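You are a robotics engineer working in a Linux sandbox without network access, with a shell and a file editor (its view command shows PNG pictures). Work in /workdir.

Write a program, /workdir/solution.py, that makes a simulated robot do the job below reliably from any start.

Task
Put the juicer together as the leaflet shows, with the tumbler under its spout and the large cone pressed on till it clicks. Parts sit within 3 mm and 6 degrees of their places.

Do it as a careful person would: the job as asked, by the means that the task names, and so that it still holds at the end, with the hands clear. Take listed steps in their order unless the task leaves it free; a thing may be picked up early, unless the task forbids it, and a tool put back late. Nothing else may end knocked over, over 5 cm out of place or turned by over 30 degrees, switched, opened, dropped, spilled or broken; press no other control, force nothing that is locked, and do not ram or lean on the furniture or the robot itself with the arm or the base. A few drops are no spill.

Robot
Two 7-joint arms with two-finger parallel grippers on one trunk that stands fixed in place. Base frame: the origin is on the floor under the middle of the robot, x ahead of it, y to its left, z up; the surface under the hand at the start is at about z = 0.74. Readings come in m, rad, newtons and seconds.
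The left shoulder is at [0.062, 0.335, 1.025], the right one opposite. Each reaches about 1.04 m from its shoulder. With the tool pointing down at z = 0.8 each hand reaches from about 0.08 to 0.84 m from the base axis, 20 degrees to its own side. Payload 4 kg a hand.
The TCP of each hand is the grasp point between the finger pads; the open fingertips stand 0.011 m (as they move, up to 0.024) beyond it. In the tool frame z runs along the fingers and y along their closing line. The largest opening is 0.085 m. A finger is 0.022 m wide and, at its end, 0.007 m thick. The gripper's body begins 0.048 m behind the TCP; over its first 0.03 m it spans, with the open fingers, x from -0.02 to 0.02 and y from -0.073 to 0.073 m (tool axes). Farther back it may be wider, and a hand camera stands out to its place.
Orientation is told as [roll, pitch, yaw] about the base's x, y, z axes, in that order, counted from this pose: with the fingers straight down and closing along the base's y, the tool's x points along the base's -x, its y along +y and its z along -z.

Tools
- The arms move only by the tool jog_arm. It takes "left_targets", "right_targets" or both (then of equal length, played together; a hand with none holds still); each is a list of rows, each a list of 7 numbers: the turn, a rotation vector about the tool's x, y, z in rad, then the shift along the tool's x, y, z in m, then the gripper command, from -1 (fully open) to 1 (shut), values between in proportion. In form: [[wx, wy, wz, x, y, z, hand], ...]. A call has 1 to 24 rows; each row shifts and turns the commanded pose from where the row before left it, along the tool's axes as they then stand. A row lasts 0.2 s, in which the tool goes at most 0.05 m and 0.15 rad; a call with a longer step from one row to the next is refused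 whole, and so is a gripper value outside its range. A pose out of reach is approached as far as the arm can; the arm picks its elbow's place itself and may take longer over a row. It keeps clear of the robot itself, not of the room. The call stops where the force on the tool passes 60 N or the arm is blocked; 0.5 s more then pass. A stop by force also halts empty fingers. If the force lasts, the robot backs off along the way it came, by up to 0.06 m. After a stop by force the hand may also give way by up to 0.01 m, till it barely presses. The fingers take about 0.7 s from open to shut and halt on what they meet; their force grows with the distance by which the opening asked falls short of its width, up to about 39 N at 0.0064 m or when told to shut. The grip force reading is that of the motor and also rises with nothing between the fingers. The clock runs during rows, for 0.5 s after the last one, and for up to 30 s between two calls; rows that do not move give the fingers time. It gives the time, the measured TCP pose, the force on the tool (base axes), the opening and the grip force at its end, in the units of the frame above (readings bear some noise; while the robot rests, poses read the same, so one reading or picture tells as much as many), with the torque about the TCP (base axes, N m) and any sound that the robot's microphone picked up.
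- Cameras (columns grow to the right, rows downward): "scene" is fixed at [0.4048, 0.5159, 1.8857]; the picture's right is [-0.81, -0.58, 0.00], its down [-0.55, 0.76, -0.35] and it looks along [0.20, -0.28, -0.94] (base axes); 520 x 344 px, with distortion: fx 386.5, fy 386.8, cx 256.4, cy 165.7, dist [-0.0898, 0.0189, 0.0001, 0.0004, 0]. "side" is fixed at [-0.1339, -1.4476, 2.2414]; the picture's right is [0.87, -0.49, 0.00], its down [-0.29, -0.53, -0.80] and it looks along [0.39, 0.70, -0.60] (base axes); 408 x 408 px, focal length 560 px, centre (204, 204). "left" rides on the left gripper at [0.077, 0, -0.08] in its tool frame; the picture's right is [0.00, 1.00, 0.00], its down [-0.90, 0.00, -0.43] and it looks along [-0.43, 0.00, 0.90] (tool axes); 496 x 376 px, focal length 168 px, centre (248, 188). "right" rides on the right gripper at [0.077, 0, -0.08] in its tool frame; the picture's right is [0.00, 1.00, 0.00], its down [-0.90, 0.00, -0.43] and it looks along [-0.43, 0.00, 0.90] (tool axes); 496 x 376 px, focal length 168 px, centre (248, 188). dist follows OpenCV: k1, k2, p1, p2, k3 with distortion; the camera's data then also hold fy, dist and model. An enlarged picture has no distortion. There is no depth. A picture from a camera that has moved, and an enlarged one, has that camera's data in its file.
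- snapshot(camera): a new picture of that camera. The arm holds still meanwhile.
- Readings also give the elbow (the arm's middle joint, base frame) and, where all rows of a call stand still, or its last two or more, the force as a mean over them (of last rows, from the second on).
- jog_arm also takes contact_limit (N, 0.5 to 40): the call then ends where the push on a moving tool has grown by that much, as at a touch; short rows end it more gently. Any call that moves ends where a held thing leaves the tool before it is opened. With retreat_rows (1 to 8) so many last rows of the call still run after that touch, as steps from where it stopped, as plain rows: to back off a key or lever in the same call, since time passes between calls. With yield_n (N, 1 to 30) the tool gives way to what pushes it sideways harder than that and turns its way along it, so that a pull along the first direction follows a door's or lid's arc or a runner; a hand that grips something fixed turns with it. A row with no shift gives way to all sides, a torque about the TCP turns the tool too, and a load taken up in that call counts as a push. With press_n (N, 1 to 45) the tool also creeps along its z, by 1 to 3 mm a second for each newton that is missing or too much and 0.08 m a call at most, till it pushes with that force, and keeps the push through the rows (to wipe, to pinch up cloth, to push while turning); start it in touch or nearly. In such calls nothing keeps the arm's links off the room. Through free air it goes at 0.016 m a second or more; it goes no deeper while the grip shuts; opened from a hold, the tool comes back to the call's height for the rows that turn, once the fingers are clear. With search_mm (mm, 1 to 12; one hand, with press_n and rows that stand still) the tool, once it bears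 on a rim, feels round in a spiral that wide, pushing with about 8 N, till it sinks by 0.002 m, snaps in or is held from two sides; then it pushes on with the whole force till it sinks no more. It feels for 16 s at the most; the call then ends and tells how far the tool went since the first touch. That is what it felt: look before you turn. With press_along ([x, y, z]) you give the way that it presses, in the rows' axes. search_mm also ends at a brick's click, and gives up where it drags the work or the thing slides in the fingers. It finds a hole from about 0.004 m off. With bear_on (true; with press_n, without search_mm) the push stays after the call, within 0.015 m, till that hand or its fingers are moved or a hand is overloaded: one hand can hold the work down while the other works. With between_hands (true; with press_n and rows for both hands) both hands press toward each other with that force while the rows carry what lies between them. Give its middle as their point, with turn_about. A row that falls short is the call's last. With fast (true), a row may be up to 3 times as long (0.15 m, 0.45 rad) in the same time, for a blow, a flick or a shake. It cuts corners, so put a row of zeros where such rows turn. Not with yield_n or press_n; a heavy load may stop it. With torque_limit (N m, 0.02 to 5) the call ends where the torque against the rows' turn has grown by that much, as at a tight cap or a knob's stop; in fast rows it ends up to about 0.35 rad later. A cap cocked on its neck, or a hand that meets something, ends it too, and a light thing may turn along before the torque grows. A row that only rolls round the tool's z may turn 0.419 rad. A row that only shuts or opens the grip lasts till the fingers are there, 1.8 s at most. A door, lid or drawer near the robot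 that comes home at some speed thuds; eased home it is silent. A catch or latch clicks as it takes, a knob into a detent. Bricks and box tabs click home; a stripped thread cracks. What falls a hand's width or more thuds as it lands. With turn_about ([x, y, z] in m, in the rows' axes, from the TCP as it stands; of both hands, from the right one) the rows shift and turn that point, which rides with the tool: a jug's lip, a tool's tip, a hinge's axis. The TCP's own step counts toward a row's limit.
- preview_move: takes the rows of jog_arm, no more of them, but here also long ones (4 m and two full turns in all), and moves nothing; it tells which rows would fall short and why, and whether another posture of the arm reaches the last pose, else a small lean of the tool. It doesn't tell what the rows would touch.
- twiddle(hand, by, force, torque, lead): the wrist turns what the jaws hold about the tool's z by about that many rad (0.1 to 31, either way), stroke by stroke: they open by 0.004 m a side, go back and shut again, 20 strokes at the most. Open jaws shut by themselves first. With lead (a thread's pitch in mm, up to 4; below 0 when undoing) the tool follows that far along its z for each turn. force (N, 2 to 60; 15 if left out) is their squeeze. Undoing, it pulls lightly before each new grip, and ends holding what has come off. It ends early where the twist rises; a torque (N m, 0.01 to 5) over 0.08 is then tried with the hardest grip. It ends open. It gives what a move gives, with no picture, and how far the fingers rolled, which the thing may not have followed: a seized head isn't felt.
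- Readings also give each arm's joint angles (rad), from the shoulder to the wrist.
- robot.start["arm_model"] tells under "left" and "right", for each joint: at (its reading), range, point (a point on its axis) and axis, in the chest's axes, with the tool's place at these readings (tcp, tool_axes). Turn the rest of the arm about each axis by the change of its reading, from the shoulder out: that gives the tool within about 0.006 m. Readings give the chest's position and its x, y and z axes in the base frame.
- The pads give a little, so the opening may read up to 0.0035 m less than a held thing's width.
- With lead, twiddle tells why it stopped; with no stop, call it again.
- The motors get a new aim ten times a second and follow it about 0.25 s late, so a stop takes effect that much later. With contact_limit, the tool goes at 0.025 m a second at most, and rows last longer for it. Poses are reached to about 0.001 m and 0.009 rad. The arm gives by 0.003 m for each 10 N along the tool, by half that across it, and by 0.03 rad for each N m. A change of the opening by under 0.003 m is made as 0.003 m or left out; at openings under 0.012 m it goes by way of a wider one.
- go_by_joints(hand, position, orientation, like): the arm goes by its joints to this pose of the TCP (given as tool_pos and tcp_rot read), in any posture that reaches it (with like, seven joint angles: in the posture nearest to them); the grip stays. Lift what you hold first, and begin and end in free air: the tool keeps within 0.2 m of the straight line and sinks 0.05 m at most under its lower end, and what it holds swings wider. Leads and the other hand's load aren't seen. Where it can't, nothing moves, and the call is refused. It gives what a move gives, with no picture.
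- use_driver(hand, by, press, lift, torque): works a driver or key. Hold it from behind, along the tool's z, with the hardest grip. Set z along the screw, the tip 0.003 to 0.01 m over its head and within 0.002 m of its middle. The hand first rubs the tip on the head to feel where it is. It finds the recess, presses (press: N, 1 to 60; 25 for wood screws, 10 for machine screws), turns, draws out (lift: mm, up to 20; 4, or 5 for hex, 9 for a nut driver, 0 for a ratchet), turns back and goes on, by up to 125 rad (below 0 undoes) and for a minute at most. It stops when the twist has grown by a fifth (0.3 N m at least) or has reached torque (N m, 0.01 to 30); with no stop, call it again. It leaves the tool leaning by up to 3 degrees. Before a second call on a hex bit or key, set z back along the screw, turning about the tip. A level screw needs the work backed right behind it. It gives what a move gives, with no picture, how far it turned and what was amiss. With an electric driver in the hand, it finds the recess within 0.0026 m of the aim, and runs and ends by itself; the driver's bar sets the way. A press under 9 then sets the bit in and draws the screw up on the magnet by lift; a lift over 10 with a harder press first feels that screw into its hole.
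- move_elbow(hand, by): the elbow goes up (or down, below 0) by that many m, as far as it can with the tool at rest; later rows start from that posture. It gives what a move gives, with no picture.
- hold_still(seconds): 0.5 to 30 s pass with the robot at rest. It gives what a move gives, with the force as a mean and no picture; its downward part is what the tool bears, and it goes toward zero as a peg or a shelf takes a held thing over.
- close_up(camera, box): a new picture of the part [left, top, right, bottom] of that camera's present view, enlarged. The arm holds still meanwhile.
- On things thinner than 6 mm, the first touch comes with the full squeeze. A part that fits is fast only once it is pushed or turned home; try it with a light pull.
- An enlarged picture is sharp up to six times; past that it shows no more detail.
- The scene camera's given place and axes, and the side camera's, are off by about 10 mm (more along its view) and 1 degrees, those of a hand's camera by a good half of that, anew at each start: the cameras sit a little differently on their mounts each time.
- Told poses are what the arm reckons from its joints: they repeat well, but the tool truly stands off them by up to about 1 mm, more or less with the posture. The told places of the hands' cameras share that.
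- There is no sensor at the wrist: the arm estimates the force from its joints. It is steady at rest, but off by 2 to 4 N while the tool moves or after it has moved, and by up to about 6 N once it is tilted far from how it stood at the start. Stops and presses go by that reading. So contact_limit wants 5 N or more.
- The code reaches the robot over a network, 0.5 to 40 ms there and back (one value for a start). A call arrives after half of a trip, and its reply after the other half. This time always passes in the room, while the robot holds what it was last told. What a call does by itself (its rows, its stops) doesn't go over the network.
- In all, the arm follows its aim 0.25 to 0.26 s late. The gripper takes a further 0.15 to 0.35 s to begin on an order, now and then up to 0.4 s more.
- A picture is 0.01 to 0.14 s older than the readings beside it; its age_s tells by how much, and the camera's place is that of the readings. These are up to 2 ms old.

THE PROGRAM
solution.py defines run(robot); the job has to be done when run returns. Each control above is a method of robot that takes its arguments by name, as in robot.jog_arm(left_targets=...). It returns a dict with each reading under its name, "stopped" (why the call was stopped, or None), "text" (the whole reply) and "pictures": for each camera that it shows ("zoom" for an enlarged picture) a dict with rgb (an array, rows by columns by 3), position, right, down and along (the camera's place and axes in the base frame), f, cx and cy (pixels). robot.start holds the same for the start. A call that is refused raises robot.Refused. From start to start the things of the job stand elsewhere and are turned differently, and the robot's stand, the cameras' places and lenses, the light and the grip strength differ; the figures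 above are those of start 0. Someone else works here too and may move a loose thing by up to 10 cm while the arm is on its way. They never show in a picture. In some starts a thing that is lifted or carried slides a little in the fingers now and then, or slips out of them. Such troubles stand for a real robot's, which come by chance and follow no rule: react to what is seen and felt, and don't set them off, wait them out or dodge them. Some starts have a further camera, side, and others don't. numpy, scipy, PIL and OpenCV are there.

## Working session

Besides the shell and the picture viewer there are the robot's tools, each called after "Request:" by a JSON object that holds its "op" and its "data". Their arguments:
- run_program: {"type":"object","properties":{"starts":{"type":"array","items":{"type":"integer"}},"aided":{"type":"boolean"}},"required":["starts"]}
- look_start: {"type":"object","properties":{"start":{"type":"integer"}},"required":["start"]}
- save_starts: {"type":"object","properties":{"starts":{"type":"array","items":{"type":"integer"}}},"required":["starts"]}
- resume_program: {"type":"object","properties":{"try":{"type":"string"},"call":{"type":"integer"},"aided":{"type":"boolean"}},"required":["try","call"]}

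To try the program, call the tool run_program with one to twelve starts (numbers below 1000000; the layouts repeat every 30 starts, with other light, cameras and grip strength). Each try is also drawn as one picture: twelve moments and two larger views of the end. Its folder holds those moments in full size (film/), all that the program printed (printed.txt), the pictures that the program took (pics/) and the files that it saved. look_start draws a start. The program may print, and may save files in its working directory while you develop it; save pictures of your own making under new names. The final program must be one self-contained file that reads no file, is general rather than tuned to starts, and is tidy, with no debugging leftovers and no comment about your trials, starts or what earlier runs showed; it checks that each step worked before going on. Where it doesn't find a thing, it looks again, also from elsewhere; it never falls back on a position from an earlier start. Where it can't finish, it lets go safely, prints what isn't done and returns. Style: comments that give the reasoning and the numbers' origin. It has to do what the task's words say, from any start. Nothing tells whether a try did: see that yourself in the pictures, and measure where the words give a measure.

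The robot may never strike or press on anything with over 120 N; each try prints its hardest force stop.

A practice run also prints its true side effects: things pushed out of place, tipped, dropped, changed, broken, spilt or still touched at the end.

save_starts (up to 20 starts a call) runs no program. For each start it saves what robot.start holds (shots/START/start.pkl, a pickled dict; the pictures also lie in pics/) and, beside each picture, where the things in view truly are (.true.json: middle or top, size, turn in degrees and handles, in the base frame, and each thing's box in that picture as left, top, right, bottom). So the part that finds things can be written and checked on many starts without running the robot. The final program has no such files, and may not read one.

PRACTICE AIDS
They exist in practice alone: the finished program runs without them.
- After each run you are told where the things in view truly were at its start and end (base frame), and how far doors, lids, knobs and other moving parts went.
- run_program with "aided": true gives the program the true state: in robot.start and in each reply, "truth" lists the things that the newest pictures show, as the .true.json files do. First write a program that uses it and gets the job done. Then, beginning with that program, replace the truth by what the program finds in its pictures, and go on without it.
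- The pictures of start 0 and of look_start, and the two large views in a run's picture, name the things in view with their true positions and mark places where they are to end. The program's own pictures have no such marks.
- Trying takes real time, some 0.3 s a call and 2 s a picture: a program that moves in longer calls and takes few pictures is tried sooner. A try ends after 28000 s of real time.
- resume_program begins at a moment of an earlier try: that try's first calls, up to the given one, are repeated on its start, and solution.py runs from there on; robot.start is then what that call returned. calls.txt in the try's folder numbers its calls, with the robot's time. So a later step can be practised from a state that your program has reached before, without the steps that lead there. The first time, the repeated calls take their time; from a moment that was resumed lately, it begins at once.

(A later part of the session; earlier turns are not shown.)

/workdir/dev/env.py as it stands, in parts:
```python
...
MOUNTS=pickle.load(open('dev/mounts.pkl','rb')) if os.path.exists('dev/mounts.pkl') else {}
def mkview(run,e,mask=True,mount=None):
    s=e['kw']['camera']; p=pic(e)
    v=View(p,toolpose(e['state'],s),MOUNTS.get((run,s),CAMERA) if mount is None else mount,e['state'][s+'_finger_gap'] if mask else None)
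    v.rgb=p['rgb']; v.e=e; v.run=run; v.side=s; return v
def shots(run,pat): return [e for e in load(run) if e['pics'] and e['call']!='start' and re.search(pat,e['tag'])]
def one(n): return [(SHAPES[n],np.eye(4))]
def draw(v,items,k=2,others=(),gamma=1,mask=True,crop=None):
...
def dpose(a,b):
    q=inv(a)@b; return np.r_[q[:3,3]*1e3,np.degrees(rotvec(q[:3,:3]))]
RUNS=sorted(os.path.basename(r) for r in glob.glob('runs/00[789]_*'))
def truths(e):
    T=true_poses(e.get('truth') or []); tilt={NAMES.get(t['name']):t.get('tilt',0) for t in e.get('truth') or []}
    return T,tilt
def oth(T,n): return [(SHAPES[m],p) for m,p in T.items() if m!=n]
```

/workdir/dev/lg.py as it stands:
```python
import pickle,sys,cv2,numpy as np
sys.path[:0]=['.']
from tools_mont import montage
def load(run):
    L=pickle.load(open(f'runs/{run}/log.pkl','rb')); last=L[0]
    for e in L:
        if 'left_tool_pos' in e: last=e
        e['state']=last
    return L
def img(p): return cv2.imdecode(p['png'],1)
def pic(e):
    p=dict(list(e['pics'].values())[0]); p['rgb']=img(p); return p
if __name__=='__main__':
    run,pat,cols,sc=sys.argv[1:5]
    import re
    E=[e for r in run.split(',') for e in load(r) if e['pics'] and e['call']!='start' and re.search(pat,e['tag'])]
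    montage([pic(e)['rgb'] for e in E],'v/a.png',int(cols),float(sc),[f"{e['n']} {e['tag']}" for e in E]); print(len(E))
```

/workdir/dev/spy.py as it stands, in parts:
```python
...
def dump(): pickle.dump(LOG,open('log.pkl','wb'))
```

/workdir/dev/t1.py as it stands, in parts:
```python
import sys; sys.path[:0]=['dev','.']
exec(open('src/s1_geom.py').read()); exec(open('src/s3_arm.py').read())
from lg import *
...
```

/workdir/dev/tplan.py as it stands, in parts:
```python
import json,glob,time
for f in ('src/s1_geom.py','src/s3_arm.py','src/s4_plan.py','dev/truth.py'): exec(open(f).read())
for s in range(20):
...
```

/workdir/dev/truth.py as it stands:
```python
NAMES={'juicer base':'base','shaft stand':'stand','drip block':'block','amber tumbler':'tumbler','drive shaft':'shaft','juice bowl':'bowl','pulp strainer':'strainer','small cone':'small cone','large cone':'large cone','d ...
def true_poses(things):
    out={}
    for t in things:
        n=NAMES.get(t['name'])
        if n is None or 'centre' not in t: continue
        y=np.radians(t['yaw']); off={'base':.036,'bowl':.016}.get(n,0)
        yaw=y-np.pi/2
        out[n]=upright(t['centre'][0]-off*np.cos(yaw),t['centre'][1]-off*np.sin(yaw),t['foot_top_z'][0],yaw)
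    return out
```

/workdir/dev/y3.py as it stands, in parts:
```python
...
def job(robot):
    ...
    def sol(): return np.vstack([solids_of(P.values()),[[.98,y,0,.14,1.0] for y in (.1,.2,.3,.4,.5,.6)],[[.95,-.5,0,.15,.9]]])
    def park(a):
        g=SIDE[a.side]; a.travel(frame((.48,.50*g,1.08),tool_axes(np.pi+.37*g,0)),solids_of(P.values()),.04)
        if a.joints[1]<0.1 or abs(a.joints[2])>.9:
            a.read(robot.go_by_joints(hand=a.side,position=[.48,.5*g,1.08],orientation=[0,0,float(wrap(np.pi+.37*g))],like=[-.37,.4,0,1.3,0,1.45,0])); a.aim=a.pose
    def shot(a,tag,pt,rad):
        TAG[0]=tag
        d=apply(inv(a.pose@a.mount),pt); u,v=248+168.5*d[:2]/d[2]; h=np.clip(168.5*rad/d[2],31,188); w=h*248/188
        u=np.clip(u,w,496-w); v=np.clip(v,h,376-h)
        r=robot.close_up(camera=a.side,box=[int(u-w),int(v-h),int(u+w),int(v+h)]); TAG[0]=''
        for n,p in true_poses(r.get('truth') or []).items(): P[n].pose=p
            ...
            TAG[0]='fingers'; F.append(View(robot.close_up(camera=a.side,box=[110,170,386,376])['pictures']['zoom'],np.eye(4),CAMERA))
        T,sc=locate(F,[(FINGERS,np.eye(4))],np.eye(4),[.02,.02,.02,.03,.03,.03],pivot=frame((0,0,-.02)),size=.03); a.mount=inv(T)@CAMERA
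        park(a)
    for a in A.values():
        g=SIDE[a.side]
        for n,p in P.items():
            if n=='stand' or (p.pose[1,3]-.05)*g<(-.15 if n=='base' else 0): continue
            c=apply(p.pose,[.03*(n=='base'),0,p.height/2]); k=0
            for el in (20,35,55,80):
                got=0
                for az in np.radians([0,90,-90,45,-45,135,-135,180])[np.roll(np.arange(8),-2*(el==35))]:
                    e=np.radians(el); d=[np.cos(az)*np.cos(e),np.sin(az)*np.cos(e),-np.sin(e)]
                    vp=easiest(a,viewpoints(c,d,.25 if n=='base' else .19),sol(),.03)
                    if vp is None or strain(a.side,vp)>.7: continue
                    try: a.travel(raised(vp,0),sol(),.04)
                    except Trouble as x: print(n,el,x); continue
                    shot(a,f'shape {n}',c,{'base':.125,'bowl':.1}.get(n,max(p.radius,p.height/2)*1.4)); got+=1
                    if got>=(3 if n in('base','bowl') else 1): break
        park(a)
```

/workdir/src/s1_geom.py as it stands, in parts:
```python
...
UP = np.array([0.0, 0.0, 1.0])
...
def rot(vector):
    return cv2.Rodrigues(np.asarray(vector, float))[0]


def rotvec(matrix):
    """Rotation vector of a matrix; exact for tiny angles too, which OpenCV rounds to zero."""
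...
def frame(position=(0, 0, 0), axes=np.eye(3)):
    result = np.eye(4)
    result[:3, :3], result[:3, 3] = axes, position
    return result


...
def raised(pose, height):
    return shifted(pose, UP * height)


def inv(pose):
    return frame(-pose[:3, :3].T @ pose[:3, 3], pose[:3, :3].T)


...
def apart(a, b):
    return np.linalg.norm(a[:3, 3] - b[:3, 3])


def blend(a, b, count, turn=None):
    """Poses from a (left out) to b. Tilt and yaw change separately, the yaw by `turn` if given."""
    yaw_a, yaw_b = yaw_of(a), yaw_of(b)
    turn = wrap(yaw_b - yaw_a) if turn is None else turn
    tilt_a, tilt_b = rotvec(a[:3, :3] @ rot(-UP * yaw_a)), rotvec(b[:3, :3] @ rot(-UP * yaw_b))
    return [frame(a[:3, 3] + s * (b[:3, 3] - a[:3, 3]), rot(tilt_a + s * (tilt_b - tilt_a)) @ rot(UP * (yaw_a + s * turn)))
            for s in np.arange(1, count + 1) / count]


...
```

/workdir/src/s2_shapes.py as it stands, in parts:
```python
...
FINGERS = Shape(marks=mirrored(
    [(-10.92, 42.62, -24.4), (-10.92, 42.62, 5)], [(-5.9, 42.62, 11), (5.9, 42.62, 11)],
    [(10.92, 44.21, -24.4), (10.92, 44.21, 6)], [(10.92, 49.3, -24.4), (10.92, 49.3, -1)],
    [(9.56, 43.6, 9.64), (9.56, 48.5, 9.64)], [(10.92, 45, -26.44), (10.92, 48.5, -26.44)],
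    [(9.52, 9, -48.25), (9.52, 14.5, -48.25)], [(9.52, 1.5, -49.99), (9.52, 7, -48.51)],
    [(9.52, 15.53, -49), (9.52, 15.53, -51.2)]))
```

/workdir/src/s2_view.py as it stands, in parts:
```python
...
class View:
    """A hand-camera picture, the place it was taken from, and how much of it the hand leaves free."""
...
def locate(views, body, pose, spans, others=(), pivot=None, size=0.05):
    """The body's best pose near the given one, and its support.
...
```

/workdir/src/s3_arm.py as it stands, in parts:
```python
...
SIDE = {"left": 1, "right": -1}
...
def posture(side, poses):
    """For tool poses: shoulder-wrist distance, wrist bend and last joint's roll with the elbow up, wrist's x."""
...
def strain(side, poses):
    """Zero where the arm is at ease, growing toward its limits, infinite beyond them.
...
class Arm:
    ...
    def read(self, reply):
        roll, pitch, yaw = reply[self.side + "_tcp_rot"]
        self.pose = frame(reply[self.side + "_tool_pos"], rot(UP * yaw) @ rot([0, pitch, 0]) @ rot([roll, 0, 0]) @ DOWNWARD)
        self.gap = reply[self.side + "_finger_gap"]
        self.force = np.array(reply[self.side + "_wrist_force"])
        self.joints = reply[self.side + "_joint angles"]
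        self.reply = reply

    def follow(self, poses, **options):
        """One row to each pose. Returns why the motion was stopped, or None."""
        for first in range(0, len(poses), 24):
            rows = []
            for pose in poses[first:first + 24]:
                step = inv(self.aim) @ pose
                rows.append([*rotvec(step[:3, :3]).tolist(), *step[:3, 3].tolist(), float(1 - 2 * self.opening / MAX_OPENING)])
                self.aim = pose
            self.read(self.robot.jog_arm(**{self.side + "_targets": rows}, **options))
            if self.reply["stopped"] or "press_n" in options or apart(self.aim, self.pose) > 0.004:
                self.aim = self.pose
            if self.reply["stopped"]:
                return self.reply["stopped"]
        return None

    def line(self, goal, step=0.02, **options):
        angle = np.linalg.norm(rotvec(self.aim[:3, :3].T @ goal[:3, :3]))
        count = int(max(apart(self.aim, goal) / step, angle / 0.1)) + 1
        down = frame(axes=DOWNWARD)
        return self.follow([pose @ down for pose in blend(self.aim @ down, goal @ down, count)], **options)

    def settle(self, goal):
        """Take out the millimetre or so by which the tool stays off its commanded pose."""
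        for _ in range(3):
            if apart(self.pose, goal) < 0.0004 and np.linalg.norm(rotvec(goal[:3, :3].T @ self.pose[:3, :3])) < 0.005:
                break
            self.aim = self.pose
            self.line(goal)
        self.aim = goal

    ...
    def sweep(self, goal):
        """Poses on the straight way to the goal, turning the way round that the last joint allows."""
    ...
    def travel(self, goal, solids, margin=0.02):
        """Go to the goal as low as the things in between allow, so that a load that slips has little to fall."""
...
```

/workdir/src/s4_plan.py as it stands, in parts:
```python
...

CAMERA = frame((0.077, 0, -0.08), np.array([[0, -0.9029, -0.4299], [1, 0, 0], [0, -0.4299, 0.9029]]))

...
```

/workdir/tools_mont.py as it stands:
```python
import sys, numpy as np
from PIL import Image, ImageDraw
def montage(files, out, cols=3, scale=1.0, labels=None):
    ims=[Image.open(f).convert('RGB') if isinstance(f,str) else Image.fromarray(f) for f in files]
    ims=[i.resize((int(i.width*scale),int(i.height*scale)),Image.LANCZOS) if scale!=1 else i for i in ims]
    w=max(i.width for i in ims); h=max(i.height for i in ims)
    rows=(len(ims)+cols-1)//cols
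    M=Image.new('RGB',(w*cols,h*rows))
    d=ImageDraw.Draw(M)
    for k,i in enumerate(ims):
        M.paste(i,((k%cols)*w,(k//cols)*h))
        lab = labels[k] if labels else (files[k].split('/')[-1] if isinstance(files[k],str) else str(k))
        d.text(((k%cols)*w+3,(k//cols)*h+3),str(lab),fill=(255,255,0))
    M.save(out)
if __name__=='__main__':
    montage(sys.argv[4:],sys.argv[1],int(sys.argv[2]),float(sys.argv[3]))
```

Request:
{"op": "run_program", "data": {"starts": [2,9], "aided": true}}

```text
start 2: the program ran to its end; ended at 74 s after 40 calls; force stops 0; side effects: none; picture: runs/010_start2/film.png
truly, at the start (base frame, m): juicer base middle [0.671, 0.075, 0.8], turned -95.0 degrees; drip block middle [0.49, -0.015, 0.748], turned 29.0 degrees; amber tumbler middle [0.574, -0.263, 0.774], turned -75.0 degrees; drive shaft middle [0.468, -0.165, 0.777], turned -101.0 degrees; juice bowl middle [0.735, 0.264, 0.764], turned -118.0 degrees; pulp strainer middle [0.717, -0.096, 0.76], turned -93.0 degrees; small cone middle [0.412, 0.292, 0.764], turned -115.0 degrees; dust cover middle [0.747, 0.469, 0.78], turned -35.0 degrees; large cone middle [0.7, -0.254, 0.771], turned 33.0 degrees; shaft stand middle [0.468, -0.165, 0.749], turned -101.0 degrees
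truly, at the end (base frame, m): juicer base middle [0.671, 0.075, 0.8], turned -95.0 degrees; drip block middle [0.49, -0.015, 0.748], turned 29.0 degrees; amber tumbler middle [0.574, -0.263, 0.774], turned -75.0 degrees; drive shaft middle [0.468, -0.165, 0.777], turned -101.0 degrees; juice bowl middle [0.735, 0.264, 0.764], turned -118.0 degrees; pulp strainer middle [0.717, -0.096, 0.76], turned -93.0 degrees; small cone middle [0.412, 0.292, 0.764], turned -115.0 degrees; dust cover middle [0.747, 0.469, 0.78], turned -35.0 degrees; large cone middle [0.7, -0.254, 0.771], turned 33.0 degrees; shaft stand middle [0.468, -0.165, 0.749], turned -101.0 degrees
Traceback (most recent call last):
  File "solution.py", line 718, in run
    try: job(robot)
         ~~~^^^^^^^
  File "solution.py", line 755, in job
    try: a.travel(raised(vp,0),sol(),.04)
         ~~~~~~~~^^^^^^^^^^^^^^^^^^^^^^^^
  File "solution.py", line 569, in travel
    stopped = self.follow(spaced([self.aim] + path + [goal], 0.04 if self.load is None else 0.02))
  File "solution.py", line 511, in follow
    self.read(self.robot.jog_arm(**{self.side + "_targets": rows}, **options))
              ~~~~~~~~~~~~~~~~~~^^^^^^^^^^^^^^^^^^^^^^^^^^^^^^^^^^^^^^^^^^^^^
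  File "solution.py", line 713, in g
    rep=f(**kw); s.keep(name,kw,rep); return rep
Refused: row 1 steps farther than a row can; nothing moved

start 9: the program ran to its end; ended at 60 s after 32 calls; force stops 0; side effects: none; picture: runs/010_start9/film.png
truly, at the start (base frame, m): juicer base middle [0.609, 0.11, 0.8], turned -92.0 degrees; drip block middle [0.47, 0.245, 0.748], turned -57.0 degrees; amber tumbler middle [0.784, 0.133, 0.774], turned 26.0 degrees; drive shaft middle [0.63, -0.077, 0.777], turned -85.0 degrees; juice bowl middle [0.694, 0.297, 0.764], turned -114.0 degrees; pulp strainer middle [0.773, -0.132, 0.76], turned -82.0 degrees; small cone middle [0.442, 0.388, 0.764], turned 31.0 degrees; dust cover middle [0.631, 0.538, 0.78], turned -178.0 degrees; large cone middle [0.459, -0.145, 0.771], turned -73.0 degrees; shaft stand middle [0.63, -0.077, 0.749], turned -85.0 degrees
truly, at the end (base frame, m): juicer base middle [0.609, 0.11, 0.8], turned -92.0 degrees; drip block middle [0.47, 0.245, 0.748], turned -57.0 degrees; amber tumbler middle [0.784, 0.133, 0.774], turned 26.0 degrees; drive shaft middle [0.63, -0.077, 0.777], turned -85.0 degrees; juice bowl middle [0.694, 0.297, 0.764], turned -114.0 degrees; pulp strainer middle [0.773, -0.132, 0.76], turned -82.0 degrees; small cone middle [0.442, 0.388, 0.764], turned 31.0 degrees; dust cover middle [0.631, 0.538, 0.78], turned -178.0 degrees; large cone middle [0.459, -0.145, 0.771], turned -73.0 degrees; shaft stand middle [0.63, -0.077, 0.749], turned -85.0 degrees; leaflet middle [0.941, 0.311, 0.873], turned -90.0 degrees
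Traceback (most recent call last):
  File "solution.py", line 718, in run
    try: job(robot)
         ~~~^^^^^^^
  File "solution.py", line 755, in job
    try: a.travel(raised(vp,0),sol(),.04)
         ~~~~~~~~^^^^^^^^^^^^^^^^^^^^^^^^
  File "solution.py", line 569, in travel
    stopped = self.follow(spaced([self.aim] + path + [goal], 0.04 if self.load is None else 0.02))
  File "solution.py", line 511, in follow
    self.read(self.robot.jog_arm(**{self.side + "_targets": rows}, **options))
              ~~~~~~~~~~~~~~~~~~^^^^^^^^^^^^^^^^^^^^^^^^^^^^^^^^^^^^^^^^^^^^^
  File "solution.py", line 713, in g
    rep=f(**kw); s.keep(name,kw,rep); return rep
Refused: row 1 steps farther than a row can; nothing moved
```

```bash
cd /workdir; cat > dev/t2.py <<'E'
exec(open('dev/env.py').read())
for run in('010_start2','010_start9'):
  L=load(run)
  for e in L[-9:]:
    r=e['kw'].get('left_targets')
    print(e['n'],e['call'],e['tag'],e.get('stopped'),e.get('left_tool_pos'),e.get('left_tcp_rot'),e.get('left_joint angles'), r and (len(r),np.abs(np.array(r)[:,:6]).max(0)))
E
python dev/t2.py
```

```text
31 jog_arm  None [0.5688, 0.0011, 0.8724] [-0.839, -0.471, 1.58] [1.674, 1.618, 1.773, 1.66, 1.958, -0.929, -1.487] (5, array([0.01, 0.04, 0.11, 0.01, 0.  , 0.  ]))
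32 close_up shape base None None None None None
33 jog_arm  None [0.641, 0.1547, 0.8987] [0.63, 0.054, -2.534] [0.796, 1.004, 1.337, 1.759, 1.477, -1.407, -2.768] (24, array([0.04, 0.03, 0.11, 0.01, 0.01, 0.01]))
34 jog_arm  None [0.6501, 0.1776, 0.9038] [0.668, -0.262, -2.318] [0.595, 0.965, 1.18, 1.674, 1.515, -1.484, -3.063] (4, array([0.02, 0.04, 0.11, 0.01, 0.  , 0.  ]))
35 close_up shape base None None None None None
36 jog_arm  None [0.5916, 0.0332, 0.9026] [-0.64, -0.054, 1.684] [1.496, 1.223, 1.6, 1.707, 1.899, -0.909, -1.445] (24, array([0.03, 0.03, 0.11, 0.01, 0.01, 0.01]))
37 jog_arm  None [0.5853, 0.0175, 0.9032] [-0.646, -0.281, 1.51] [1.545, 1.276, 1.613, 1.649, 2.014, -0.906, -1.351] (3, array([0.01, 0.03, 0.11, 0.01, 0.  , 0.  ]))
38 close_up shape base None None None None None
39 jog_arm  None [0.5998, 0.0889, 0.9068] [0.389, 0.311, -2.524] [1.246, 1.175, 1.682, 1.801, 1.588, -1.281, -3.061] (24, array([0.02, 0.02, 0.12, 0.  , 0.  , 0.  ]))
23 snapshot survey None None None None None
24 close_up fingers None None None None None
25 jog_arm fingers None [0.4807, 0.4986, 1.0799] [0.005, -0.002, -2.77] [-0.595, 0.363, -0.314, 1.321, 0.105, 1.477, -0.082] None
26 jog_arm fingers None [0.4868, 0.2164, 0.9414] [-0.33, -0.497, 0.897] [-0.009, 0.311, -0.681, 2.162, 1.185, 0.698, 0.777] (24, array([0.03, 0.03, 0.11, 0.01, 0.01, 0.01]))
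27 jog_arm fingers None [0.4893, 0.0913, 0.8796] [0.616, -0.628, -0.591] [0.539, 0.71, -0.616, 2.1, 1.604, 1.175, 1.23] (11, array([0.01, 0.03, 0.11, 0.01, 0.01, 0.  ]))
28 close_up shape base None None None None None
29 jog_arm  None [0.5979, 0.2344, 0.8798] [0.618, -0.626, -2.168] [-0.38, 0.778, -0.183, 1.688, 2.175, -0.929, 2.916] (15, array([0.08, 0.08, 0.09, 0.01, 0.01, 0.01]))
30 close_up shape base None None None None None
31 jog_arm  None [0.5632, 0.1512, 0.9151] [0.296, 0.468, 3.121] [-0.075, 0.449, -0.405, 1.974, 3.063, -0.236, 3.058] (24, array([0.04, 0.04, 0.11, 0.01, 0.01, 0.01]))
```

```bash
cd /workdir; python - <<'E'
s=open('src/s3_arm.py').read()
s=s.replace('''            if self.reply["stopped"] or "press_n" in options or apart(self.aim, self.pose) > 0.004:
                self.aim = self.pose
            if self.reply["stopped"]:
                return self.reply["stopped"]
        return None
''','''            short = apart(self.aim, self.pose) > 0.004 or angle_between(self.aim, self.pose) > 0.04
            if self.reply["stopped"] or short or "press_n" in options:
                self.aim = self.pose
                return self.reply["stopped"] or ("it fell short" if short else None)
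        return None
''')
s=s.replace('''        angle = np.linalg.norm(rotvec(self.aim[:3, :3].T @ goal[:3, :3]))
        count = int(max(apart(self.aim, goal) / step, angle / 0.1)) + 1
''','''        count = int(max(apart(self.aim, goal) / step, angle_between(self.aim, goal) / 0.1)) + 1
''')
s=s.replace("np.linalg.norm(rotvec(goal[:3, :3].T @ self.pose[:3, :3])) < 0.005","angle_between(self.pose, goal) < 0.005")
open('src/s3_arm.py','w').write(s)
s=open('src/s1_geom.py').read()
s=s.replace('''def blend(''','''def angle_between(a, b):
    return np.linalg.norm(rotvec(a[:3, :3].T @ b[:3, :3]))


def blend(''')
open('src/s1_geom.py','w').write(s)
s=open('src/s4_plan.py').read()
s=s.replace("CAMERA = frame((0.077, 0, -0.08), np.array([[0, -0.9029, -0.4299], [1, 0, 0], [0, -0.4299, 0.9029]]))","CAMERA = frame((0.077, 0, -0.08), rot([0, -0.4444, 0]) @ rot(UP * np.pi / 2))")
open('src/s4_plan.py','w').write(s)
s=open('dev/y3.py').read()
s=s.replace("for el in (20,35,55,80):","for el in (30,45,60,80):").replace("el==35","el==45")
s=s.replace("if vp is None or strain(a.side,vp)>.7: continue","if vp is None or strain(a.side,vp)>.5 or posture(a.side,vp)[1]<.8: continue")
s=s.replace("try: a.travel(raised(vp,0),sol(),.04)","""try:
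                        if posture(a.side,np.array(a.sweep(vp)))[1].min()<.5: park(a)
                        a.travel(vp,sol(),.04)""")
open('dev/y3.py','w').write(s)
E
python -c "
exec(open('dev/env.py').read()); print(CAMERA.round(4).tolist())"
cat src/s1_geom.py src/s2_shapes.py src/s2_view.py src/s3_arm.py src/s4_plan.py dev/truth.py dev/spy.py dev/y3.py > solution.py
```

```text
[[0.0, -0.9029, -0.4299, 0.077], [1.0, 0.0, 0.0, 0.0], [0.0, -0.4299, 0.9029, -0.08], [0.0, 0.0, 0.0, 1.0]]
```

Request:
{"op": "run_program", "data": {"starts": [2,9], "aided": true}}

```text
start 2: the program ran to its end; ended at 220 s after 125 calls; force stops 0; side effects: none; picture: runs/011_start2/film.png
truly, at the start (base frame, m): juicer base middle [0.671, 0.075, 0.8], turned -95.0 degrees; drip block middle [0.49, -0.015, 0.748], turned 29.0 degrees; amber tumbler middle [0.574, -0.263, 0.774], turned -75.0 degrees; drive shaft middle [0.468, -0.165, 0.777], turned -101.0 degrees; juice bowl middle [0.735, 0.264, 0.764], turned -118.0 degrees; pulp strainer middle [0.717, -0.096, 0.76], turned -93.0 degrees; small cone middle [0.412, 0.292, 0.764], turned -115.0 degrees; dust cover middle [0.747, 0.469, 0.78], turned -35.0 degrees; large cone middle [0.7, -0.254, 0.771], turned 33.0 degrees; shaft stand middle [0.468, -0.165, 0.749], turned -101.0 degrees
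truly, at the end (base frame, m): juicer base middle [0.671, 0.075, 0.8], turned -95.0 degrees; drip block middle [0.49, -0.015, 0.748], turned 29.0 degrees; amber tumbler middle [0.574, -0.263, 0.774], turned -75.0 degrees; drive shaft middle [0.468, -0.165, 0.777], turned -101.0 degrees; juice bowl middle [0.735, 0.264, 0.764], turned -118.0 degrees; pulp strainer middle [0.717, -0.096, 0.76], turned -93.0 degrees; small cone middle [0.412, 0.292, 0.764], turned -115.0 degrees; dust cover middle [0.747, 0.469, 0.78], turned -35.0 degrees; large cone middle [0.7, -0.254, 0.771], turned 33.0 degrees

start 9: the program ran to its end; ended at 236 s after 134 calls; force stops 0; side effects: none; picture: runs/011_start9/film.png
truly, at the start (base frame, m): juicer base middle [0.609, 0.11, 0.8], turned -92.0 degrees; drip block middle [0.47, 0.245, 0.748], turned -57.0 degrees; amber tumbler middle [0.784, 0.133, 0.774], turned 26.0 degrees; drive shaft middle [0.63, -0.077, 0.777], turned -85.0 degrees; juice bowl middle [0.694, 0.297, 0.764], turned -114.0 degrees; pulp strainer middle [0.773, -0.132, 0.76], turned -82.0 degrees; small cone middle [0.442, 0.388, 0.764], turned 31.0 degrees; dust cover middle [0.631, 0.538, 0.78], turned -178.0 degrees; large cone middle [0.459, -0.145, 0.771], turned -73.0 degrees; shaft stand middle [0.63, -0.077, 0.749], turned -85.0 degrees
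truly, at the end (base frame, m): juicer base middle [0.609, 0.11, 0.8], turned -92.0 degrees; drip block middle [0.47, 0.245, 0.748], turned -57.0 degrees; amber tumbler middle [0.784, 0.133, 0.774], turned 26.0 degrees; drive shaft middle [0.63, -0.077, 0.777], turned -85.0 degrees; juice bowl middle [0.694, 0.297, 0.764], turned -114.0 degrees; pulp strainer middle [0.773, -0.132, 0.76], turned -82.0 degrees; small cone middle [0.442, 0.388, 0.764], turned 31.0 degrees; dust cover middle [0.689, 0.529, 0.78], turned -178.0 degrees; large cone middle [0.459, -0.145, 0.771], turned -73.0 degrees
```

```bash
cd /workdir; sed -i "s#runs/00\[789\]_\*#runs/0*#; s#^RUNS=sorted(\(.*\))\$#RUNS=[r for r in sorted(\1) if r>='007' and r[:3]!='010']#" dev/env.py; tail -1 dev/env.py
cat > dev/cal.py <<'E'
exec(open('dev/env.py').read())
for run in RUNS:
    if (run,'left') in MOUNTS and len(sys.argv)<2: continue
    E=shots(run,'^fingers')
    for s in SIDE:
        V=[View(pic(e),np.eye(4),CAMERA) for e in E if e['kw']['camera']==s]
        if not V: continue
        T,sc=locate(V,[(FINGERS,np.eye(4))],np.eye(4),[.02,.02,.02,.03,.03,.03],pivot=frame((0,0,-.02)),size=.03)
        MOUNTS[run,s]=inv(T)@CAMERA
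        if len(sys.argv)<2: print(run,s,round(sc,2),dpose(CAMERA,MOUNTS[run,s]))
pickle.dump(MOUNTS,open('dev/mounts.pkl','wb'))
E
python dev/cal.py; python dev/cal.py all; python dev/lg.py 011_start2 'shape (base|bowl)' 5 0.8; cp v/a.png v/b.png;  python dev/lg.py 011_start2,011_start9 'shape (.*cone|cover|strainer)' 7 0.57
```

```text
def oth(T,n): return [(SHAPES[m],p) for m,p in T.items() if m!=n]
011_start2 left 0.91 [ 0.56  1.61 -0.98  0.83  0.3   0.02]
011_start2 right 0.92 [ 5.17  6.39 -3.94 -0.06  0.01 -0.16]
011_start9 left 0.91 [-4.93 -1.88 -4.81  0.01  0.22  0.24]
011_start9 right 0.85 [ 1.09  4.85  1.55  1.35 -0.34 -0.03]
19
27
```

View /workdir/v/b.png

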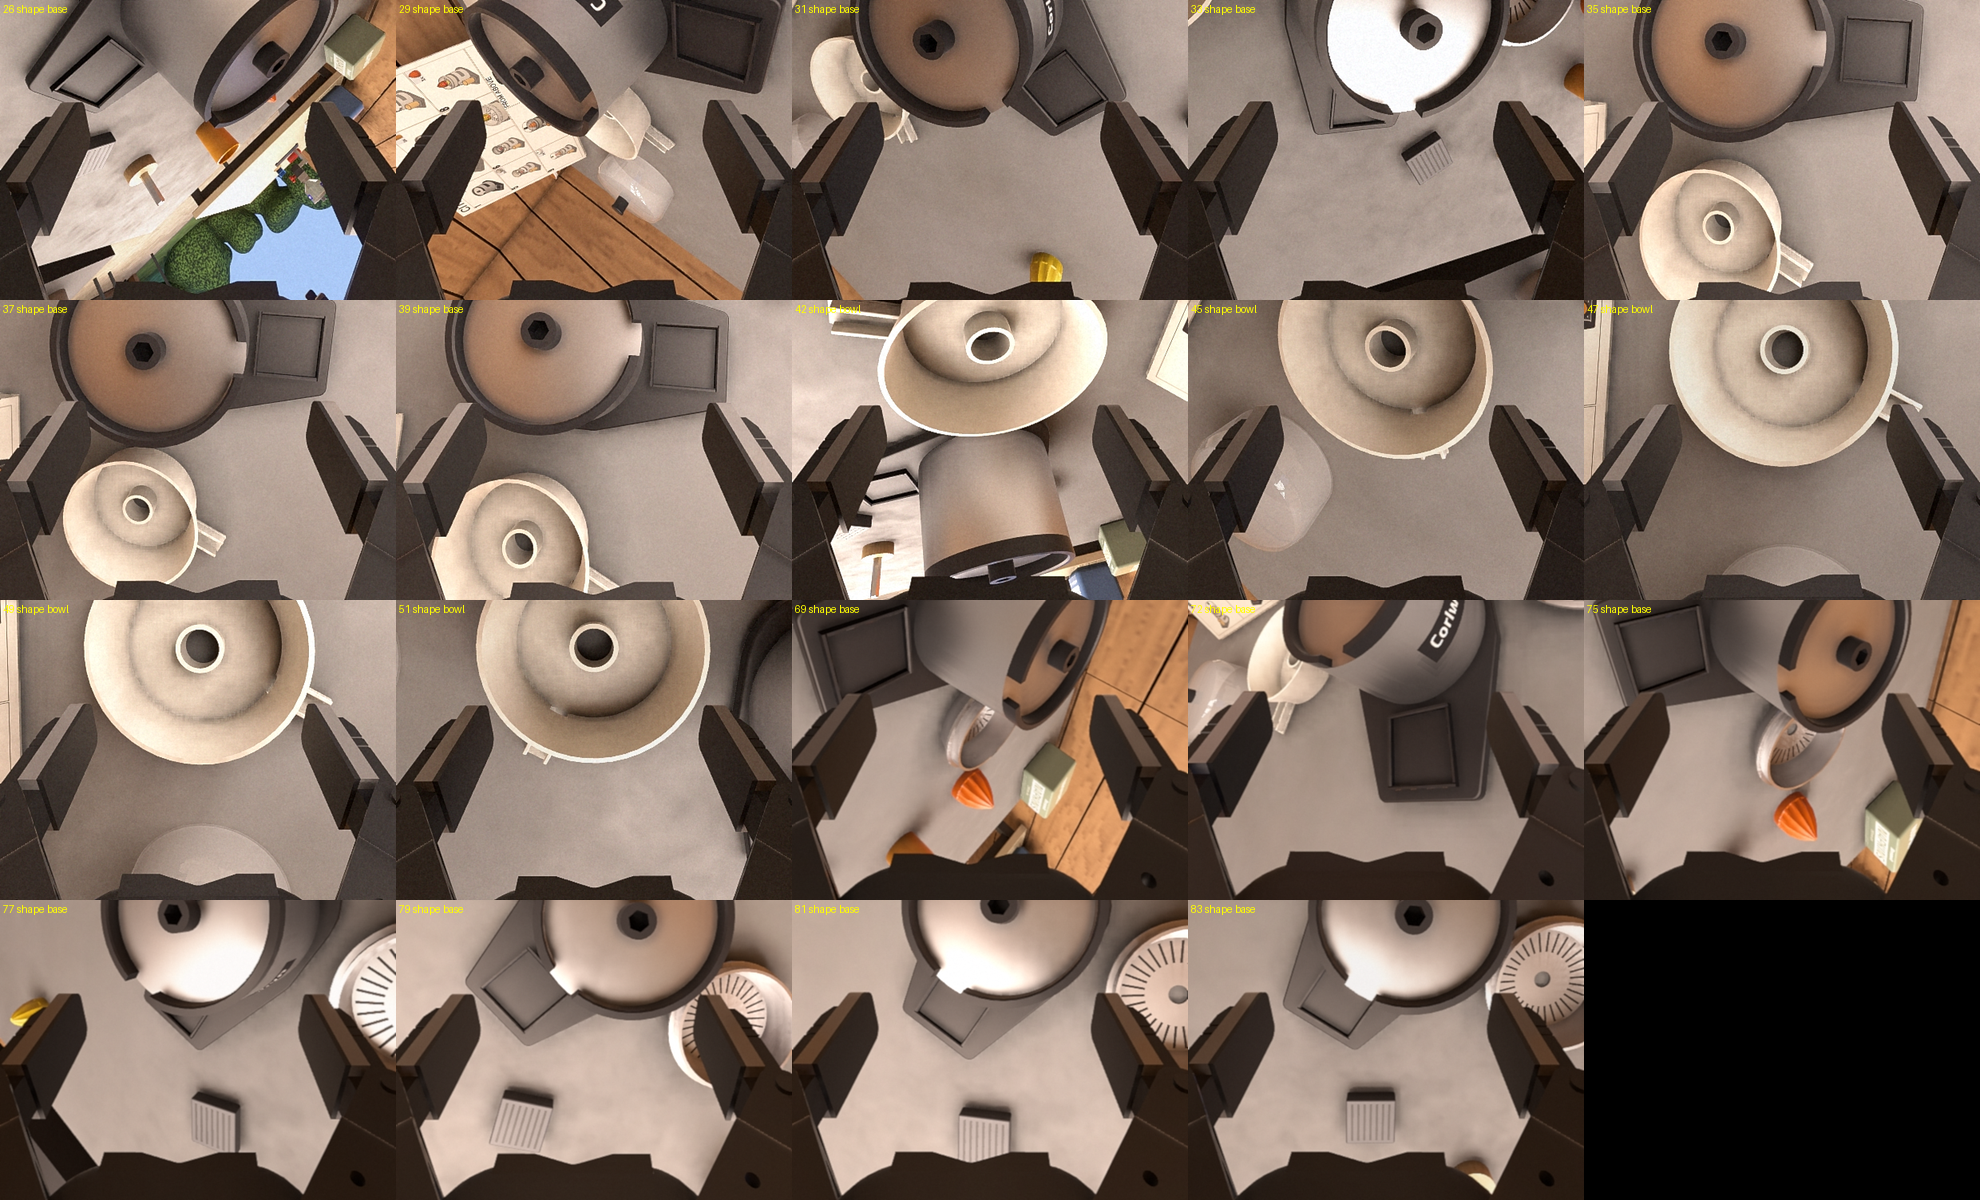

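View /workdir/v/a.png

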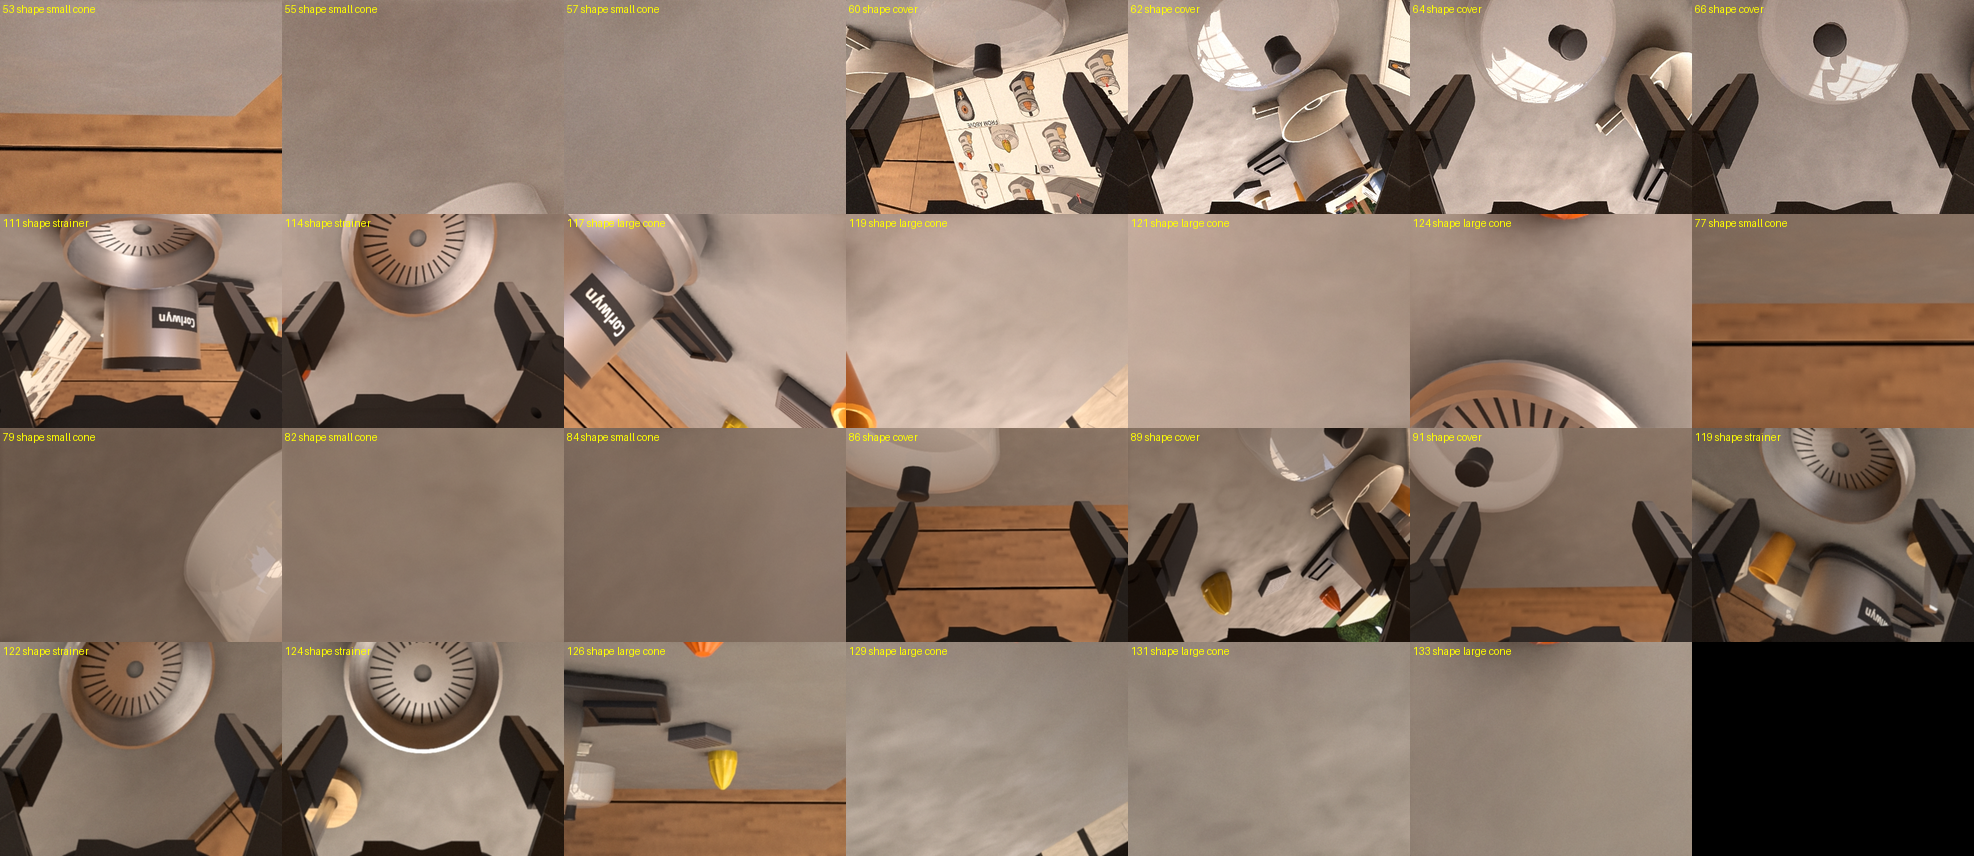

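```bash
cd /workdir; sed -i 's/u,v=248+168.5\*d\[:2\]\/d\[2\]/u,v=np.array([248,188])+168.5*d[:2]\/d[2]/' dev/y3.py; cat src/s1_geom.py src/s2_shapes.py src/s2_view.py src/s3_arm.py src/s4_plan.py dev/truth.py dev/spy.py dev/y3.py > solution.py; grep -n "248,188" solution.py | head -3
```

```text
733:        d=apply(inv(a.pose@a.mount),pt); u,v=np.array([248,188])+168.5*d[:2]/d[2]; h=np.clip(168.5*rad/d[2],31,188); w=h*248/188
```

Request:
{"op": "run_program", "data": {"starts": [4,9], "aided": true}}

```text
start 4: the program ran to its end; ended at 223 s after 132 calls; force stops 0; side effects: none; picture: runs/012_start4/film.png
truly, at the start (base frame, m): juicer base middle [0.622, -0.004, 0.8], turned -93.0 degrees; drip block middle [0.429, 0.0, 0.748], turned -79.0 degrees; amber tumbler middle [0.602, -0.164, 0.774], turned -102.0 degrees; drive shaft middle [0.612, -0.325, 0.777], turned -94.0 degrees; juice bowl middle [0.692, 0.183, 0.764], turned -120.0 degrees; pulp strainer middle [0.744, -0.191, 0.76], turned -12.0 degrees; small cone middle [0.434, 0.227, 0.764], turned -104.0 degrees; dust cover middle [0.687, 0.392, 0.78], turned 24.0 degrees; large cone middle [0.44, -0.209, 0.771], turned -162.0 degrees; shaft stand middle [0.612, -0.325, 0.749], turned -94.0 degrees
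truly, at the end (base frame, m): juicer base middle [0.622, -0.004, 0.8], turned -93.0 degrees; drip block middle [0.429, 0.0, 0.748], turned -79.0 degrees; amber tumbler middle [0.602, -0.164, 0.774], turned -102.0 degrees; drive shaft middle [0.612, -0.325, 0.777], turned -94.0 degrees; juice bowl middle [0.692, 0.183, 0.764], turned -120.0 degrees; pulp strainer middle [0.744, -0.191, 0.76], turned -12.0 degrees; small cone middle [0.434, 0.227, 0.764], turned -104.0 degrees; dust cover middle [0.687, 0.392, 0.78], turned 24.0 degrees; large cone middle [0.44, -0.209, 0.771], turned -162.0 degrees; shaft stand middle [0.612, -0.325, 0.749], turned -94.0 degrees

start 9: the program ran to its end; ended at 250 s after 138 calls; force stops 0; side effects: none; picture: runs/012_start9/film.png
truly, at the start (base frame, m): juicer base middle [0.609, 0.11, 0.8], turned -92.0 degrees; drip block middle [0.47, 0.245, 0.748], turned -57.0 degrees; amber tumbler middle [0.784, 0.133, 0.774], turned 26.0 degrees; drive shaft middle [0.63, -0.077, 0.777], turned -85.0 degrees; juice bowl middle [0.694, 0.297, 0.764], turned -114.0 degrees; pulp strainer middle [0.773, -0.132, 0.76], turned -82.0 degrees; small cone middle [0.442, 0.388, 0.764], turned 31.0 degrees; dust cover middle [0.631, 0.538, 0.78], turned -178.0 degrees; large cone middle [0.459, -0.145, 0.771], turned -73.0 degrees; shaft stand middle [0.63, -0.077, 0.749], turned -85.0 degrees
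truly, at the end (base frame, m): juicer base middle [0.609, 0.11, 0.8], turned -92.0 degrees; drip block middle [0.47, 0.245, 0.748], turned -57.0 degrees; amber tumbler middle [0.784, 0.133, 0.774], turned 26.0 degrees; drive shaft middle [0.63, -0.077, 0.777], turned -85.0 degrees; juice bowl middle [0.75, 0.297, 0.764], turned -115.0 degrees; pulp strainer middle [0.773, -0.132, 0.76], turned -82.0 degrees; small cone middle [0.442, 0.388, 0.764], turned 31.0 degrees; dust cover middle [0.631, 0.538, 0.78], turned -178.0 degrees; large cone middle [0.459, -0.145, 0.771], turned -73.0 degrees
```

```bash
cd /workdir; python dev/cal.py; cat > dev/o2.py <<'E'
exec(open('dev/env.py').read())
runs,n,cols,crop=sys.argv[1:5]; sel=sys.argv[5] if len(sys.argv)>5 else ':'; ims=[];lab=[]
for m in n.split(','):
  for run in runs.split(','):
    E=shots(run,'shape '+('shaft' if m=='stand' else m))
    for e in eval(f'E[{sel}]'):
        T,tl=truths(e)
        if m not in T: continue
        v=mkview(run,e)
        P,sc=locate([v],one(m),T[m],[.001,.001,.0001,0,0,.01],oth(T,m))
        ims.append(draw(v,[(one(m),P)],3,oth(T,m),.7,crop=int(crop))); lab.append(f'{e["n"]} {sc:.2f} {dpose(T[m],P)[[0,1,2,5]]}')
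montage(ims,'v/a.png',int(cols),1,lab)
E
python dev/o2.py 012_start4,012_start9 'small cone,large cone,cover,strainer' 4 490 :2
```

```text
012_start4 left 0.92 [ 1.26 -2.17 -8.13  0.32  0.86  0.11]
012_start4 right 0.88 [-1.24  0.51 -9.39  0.72  0.48  0.52]
012_start9 left 0.91 [-4.92 -1.88 -4.8   0.01  0.22  0.24]
012_start9 right 0.85 [ 1.03  4.78  1.55  1.3  -0.32 -0.04]
```

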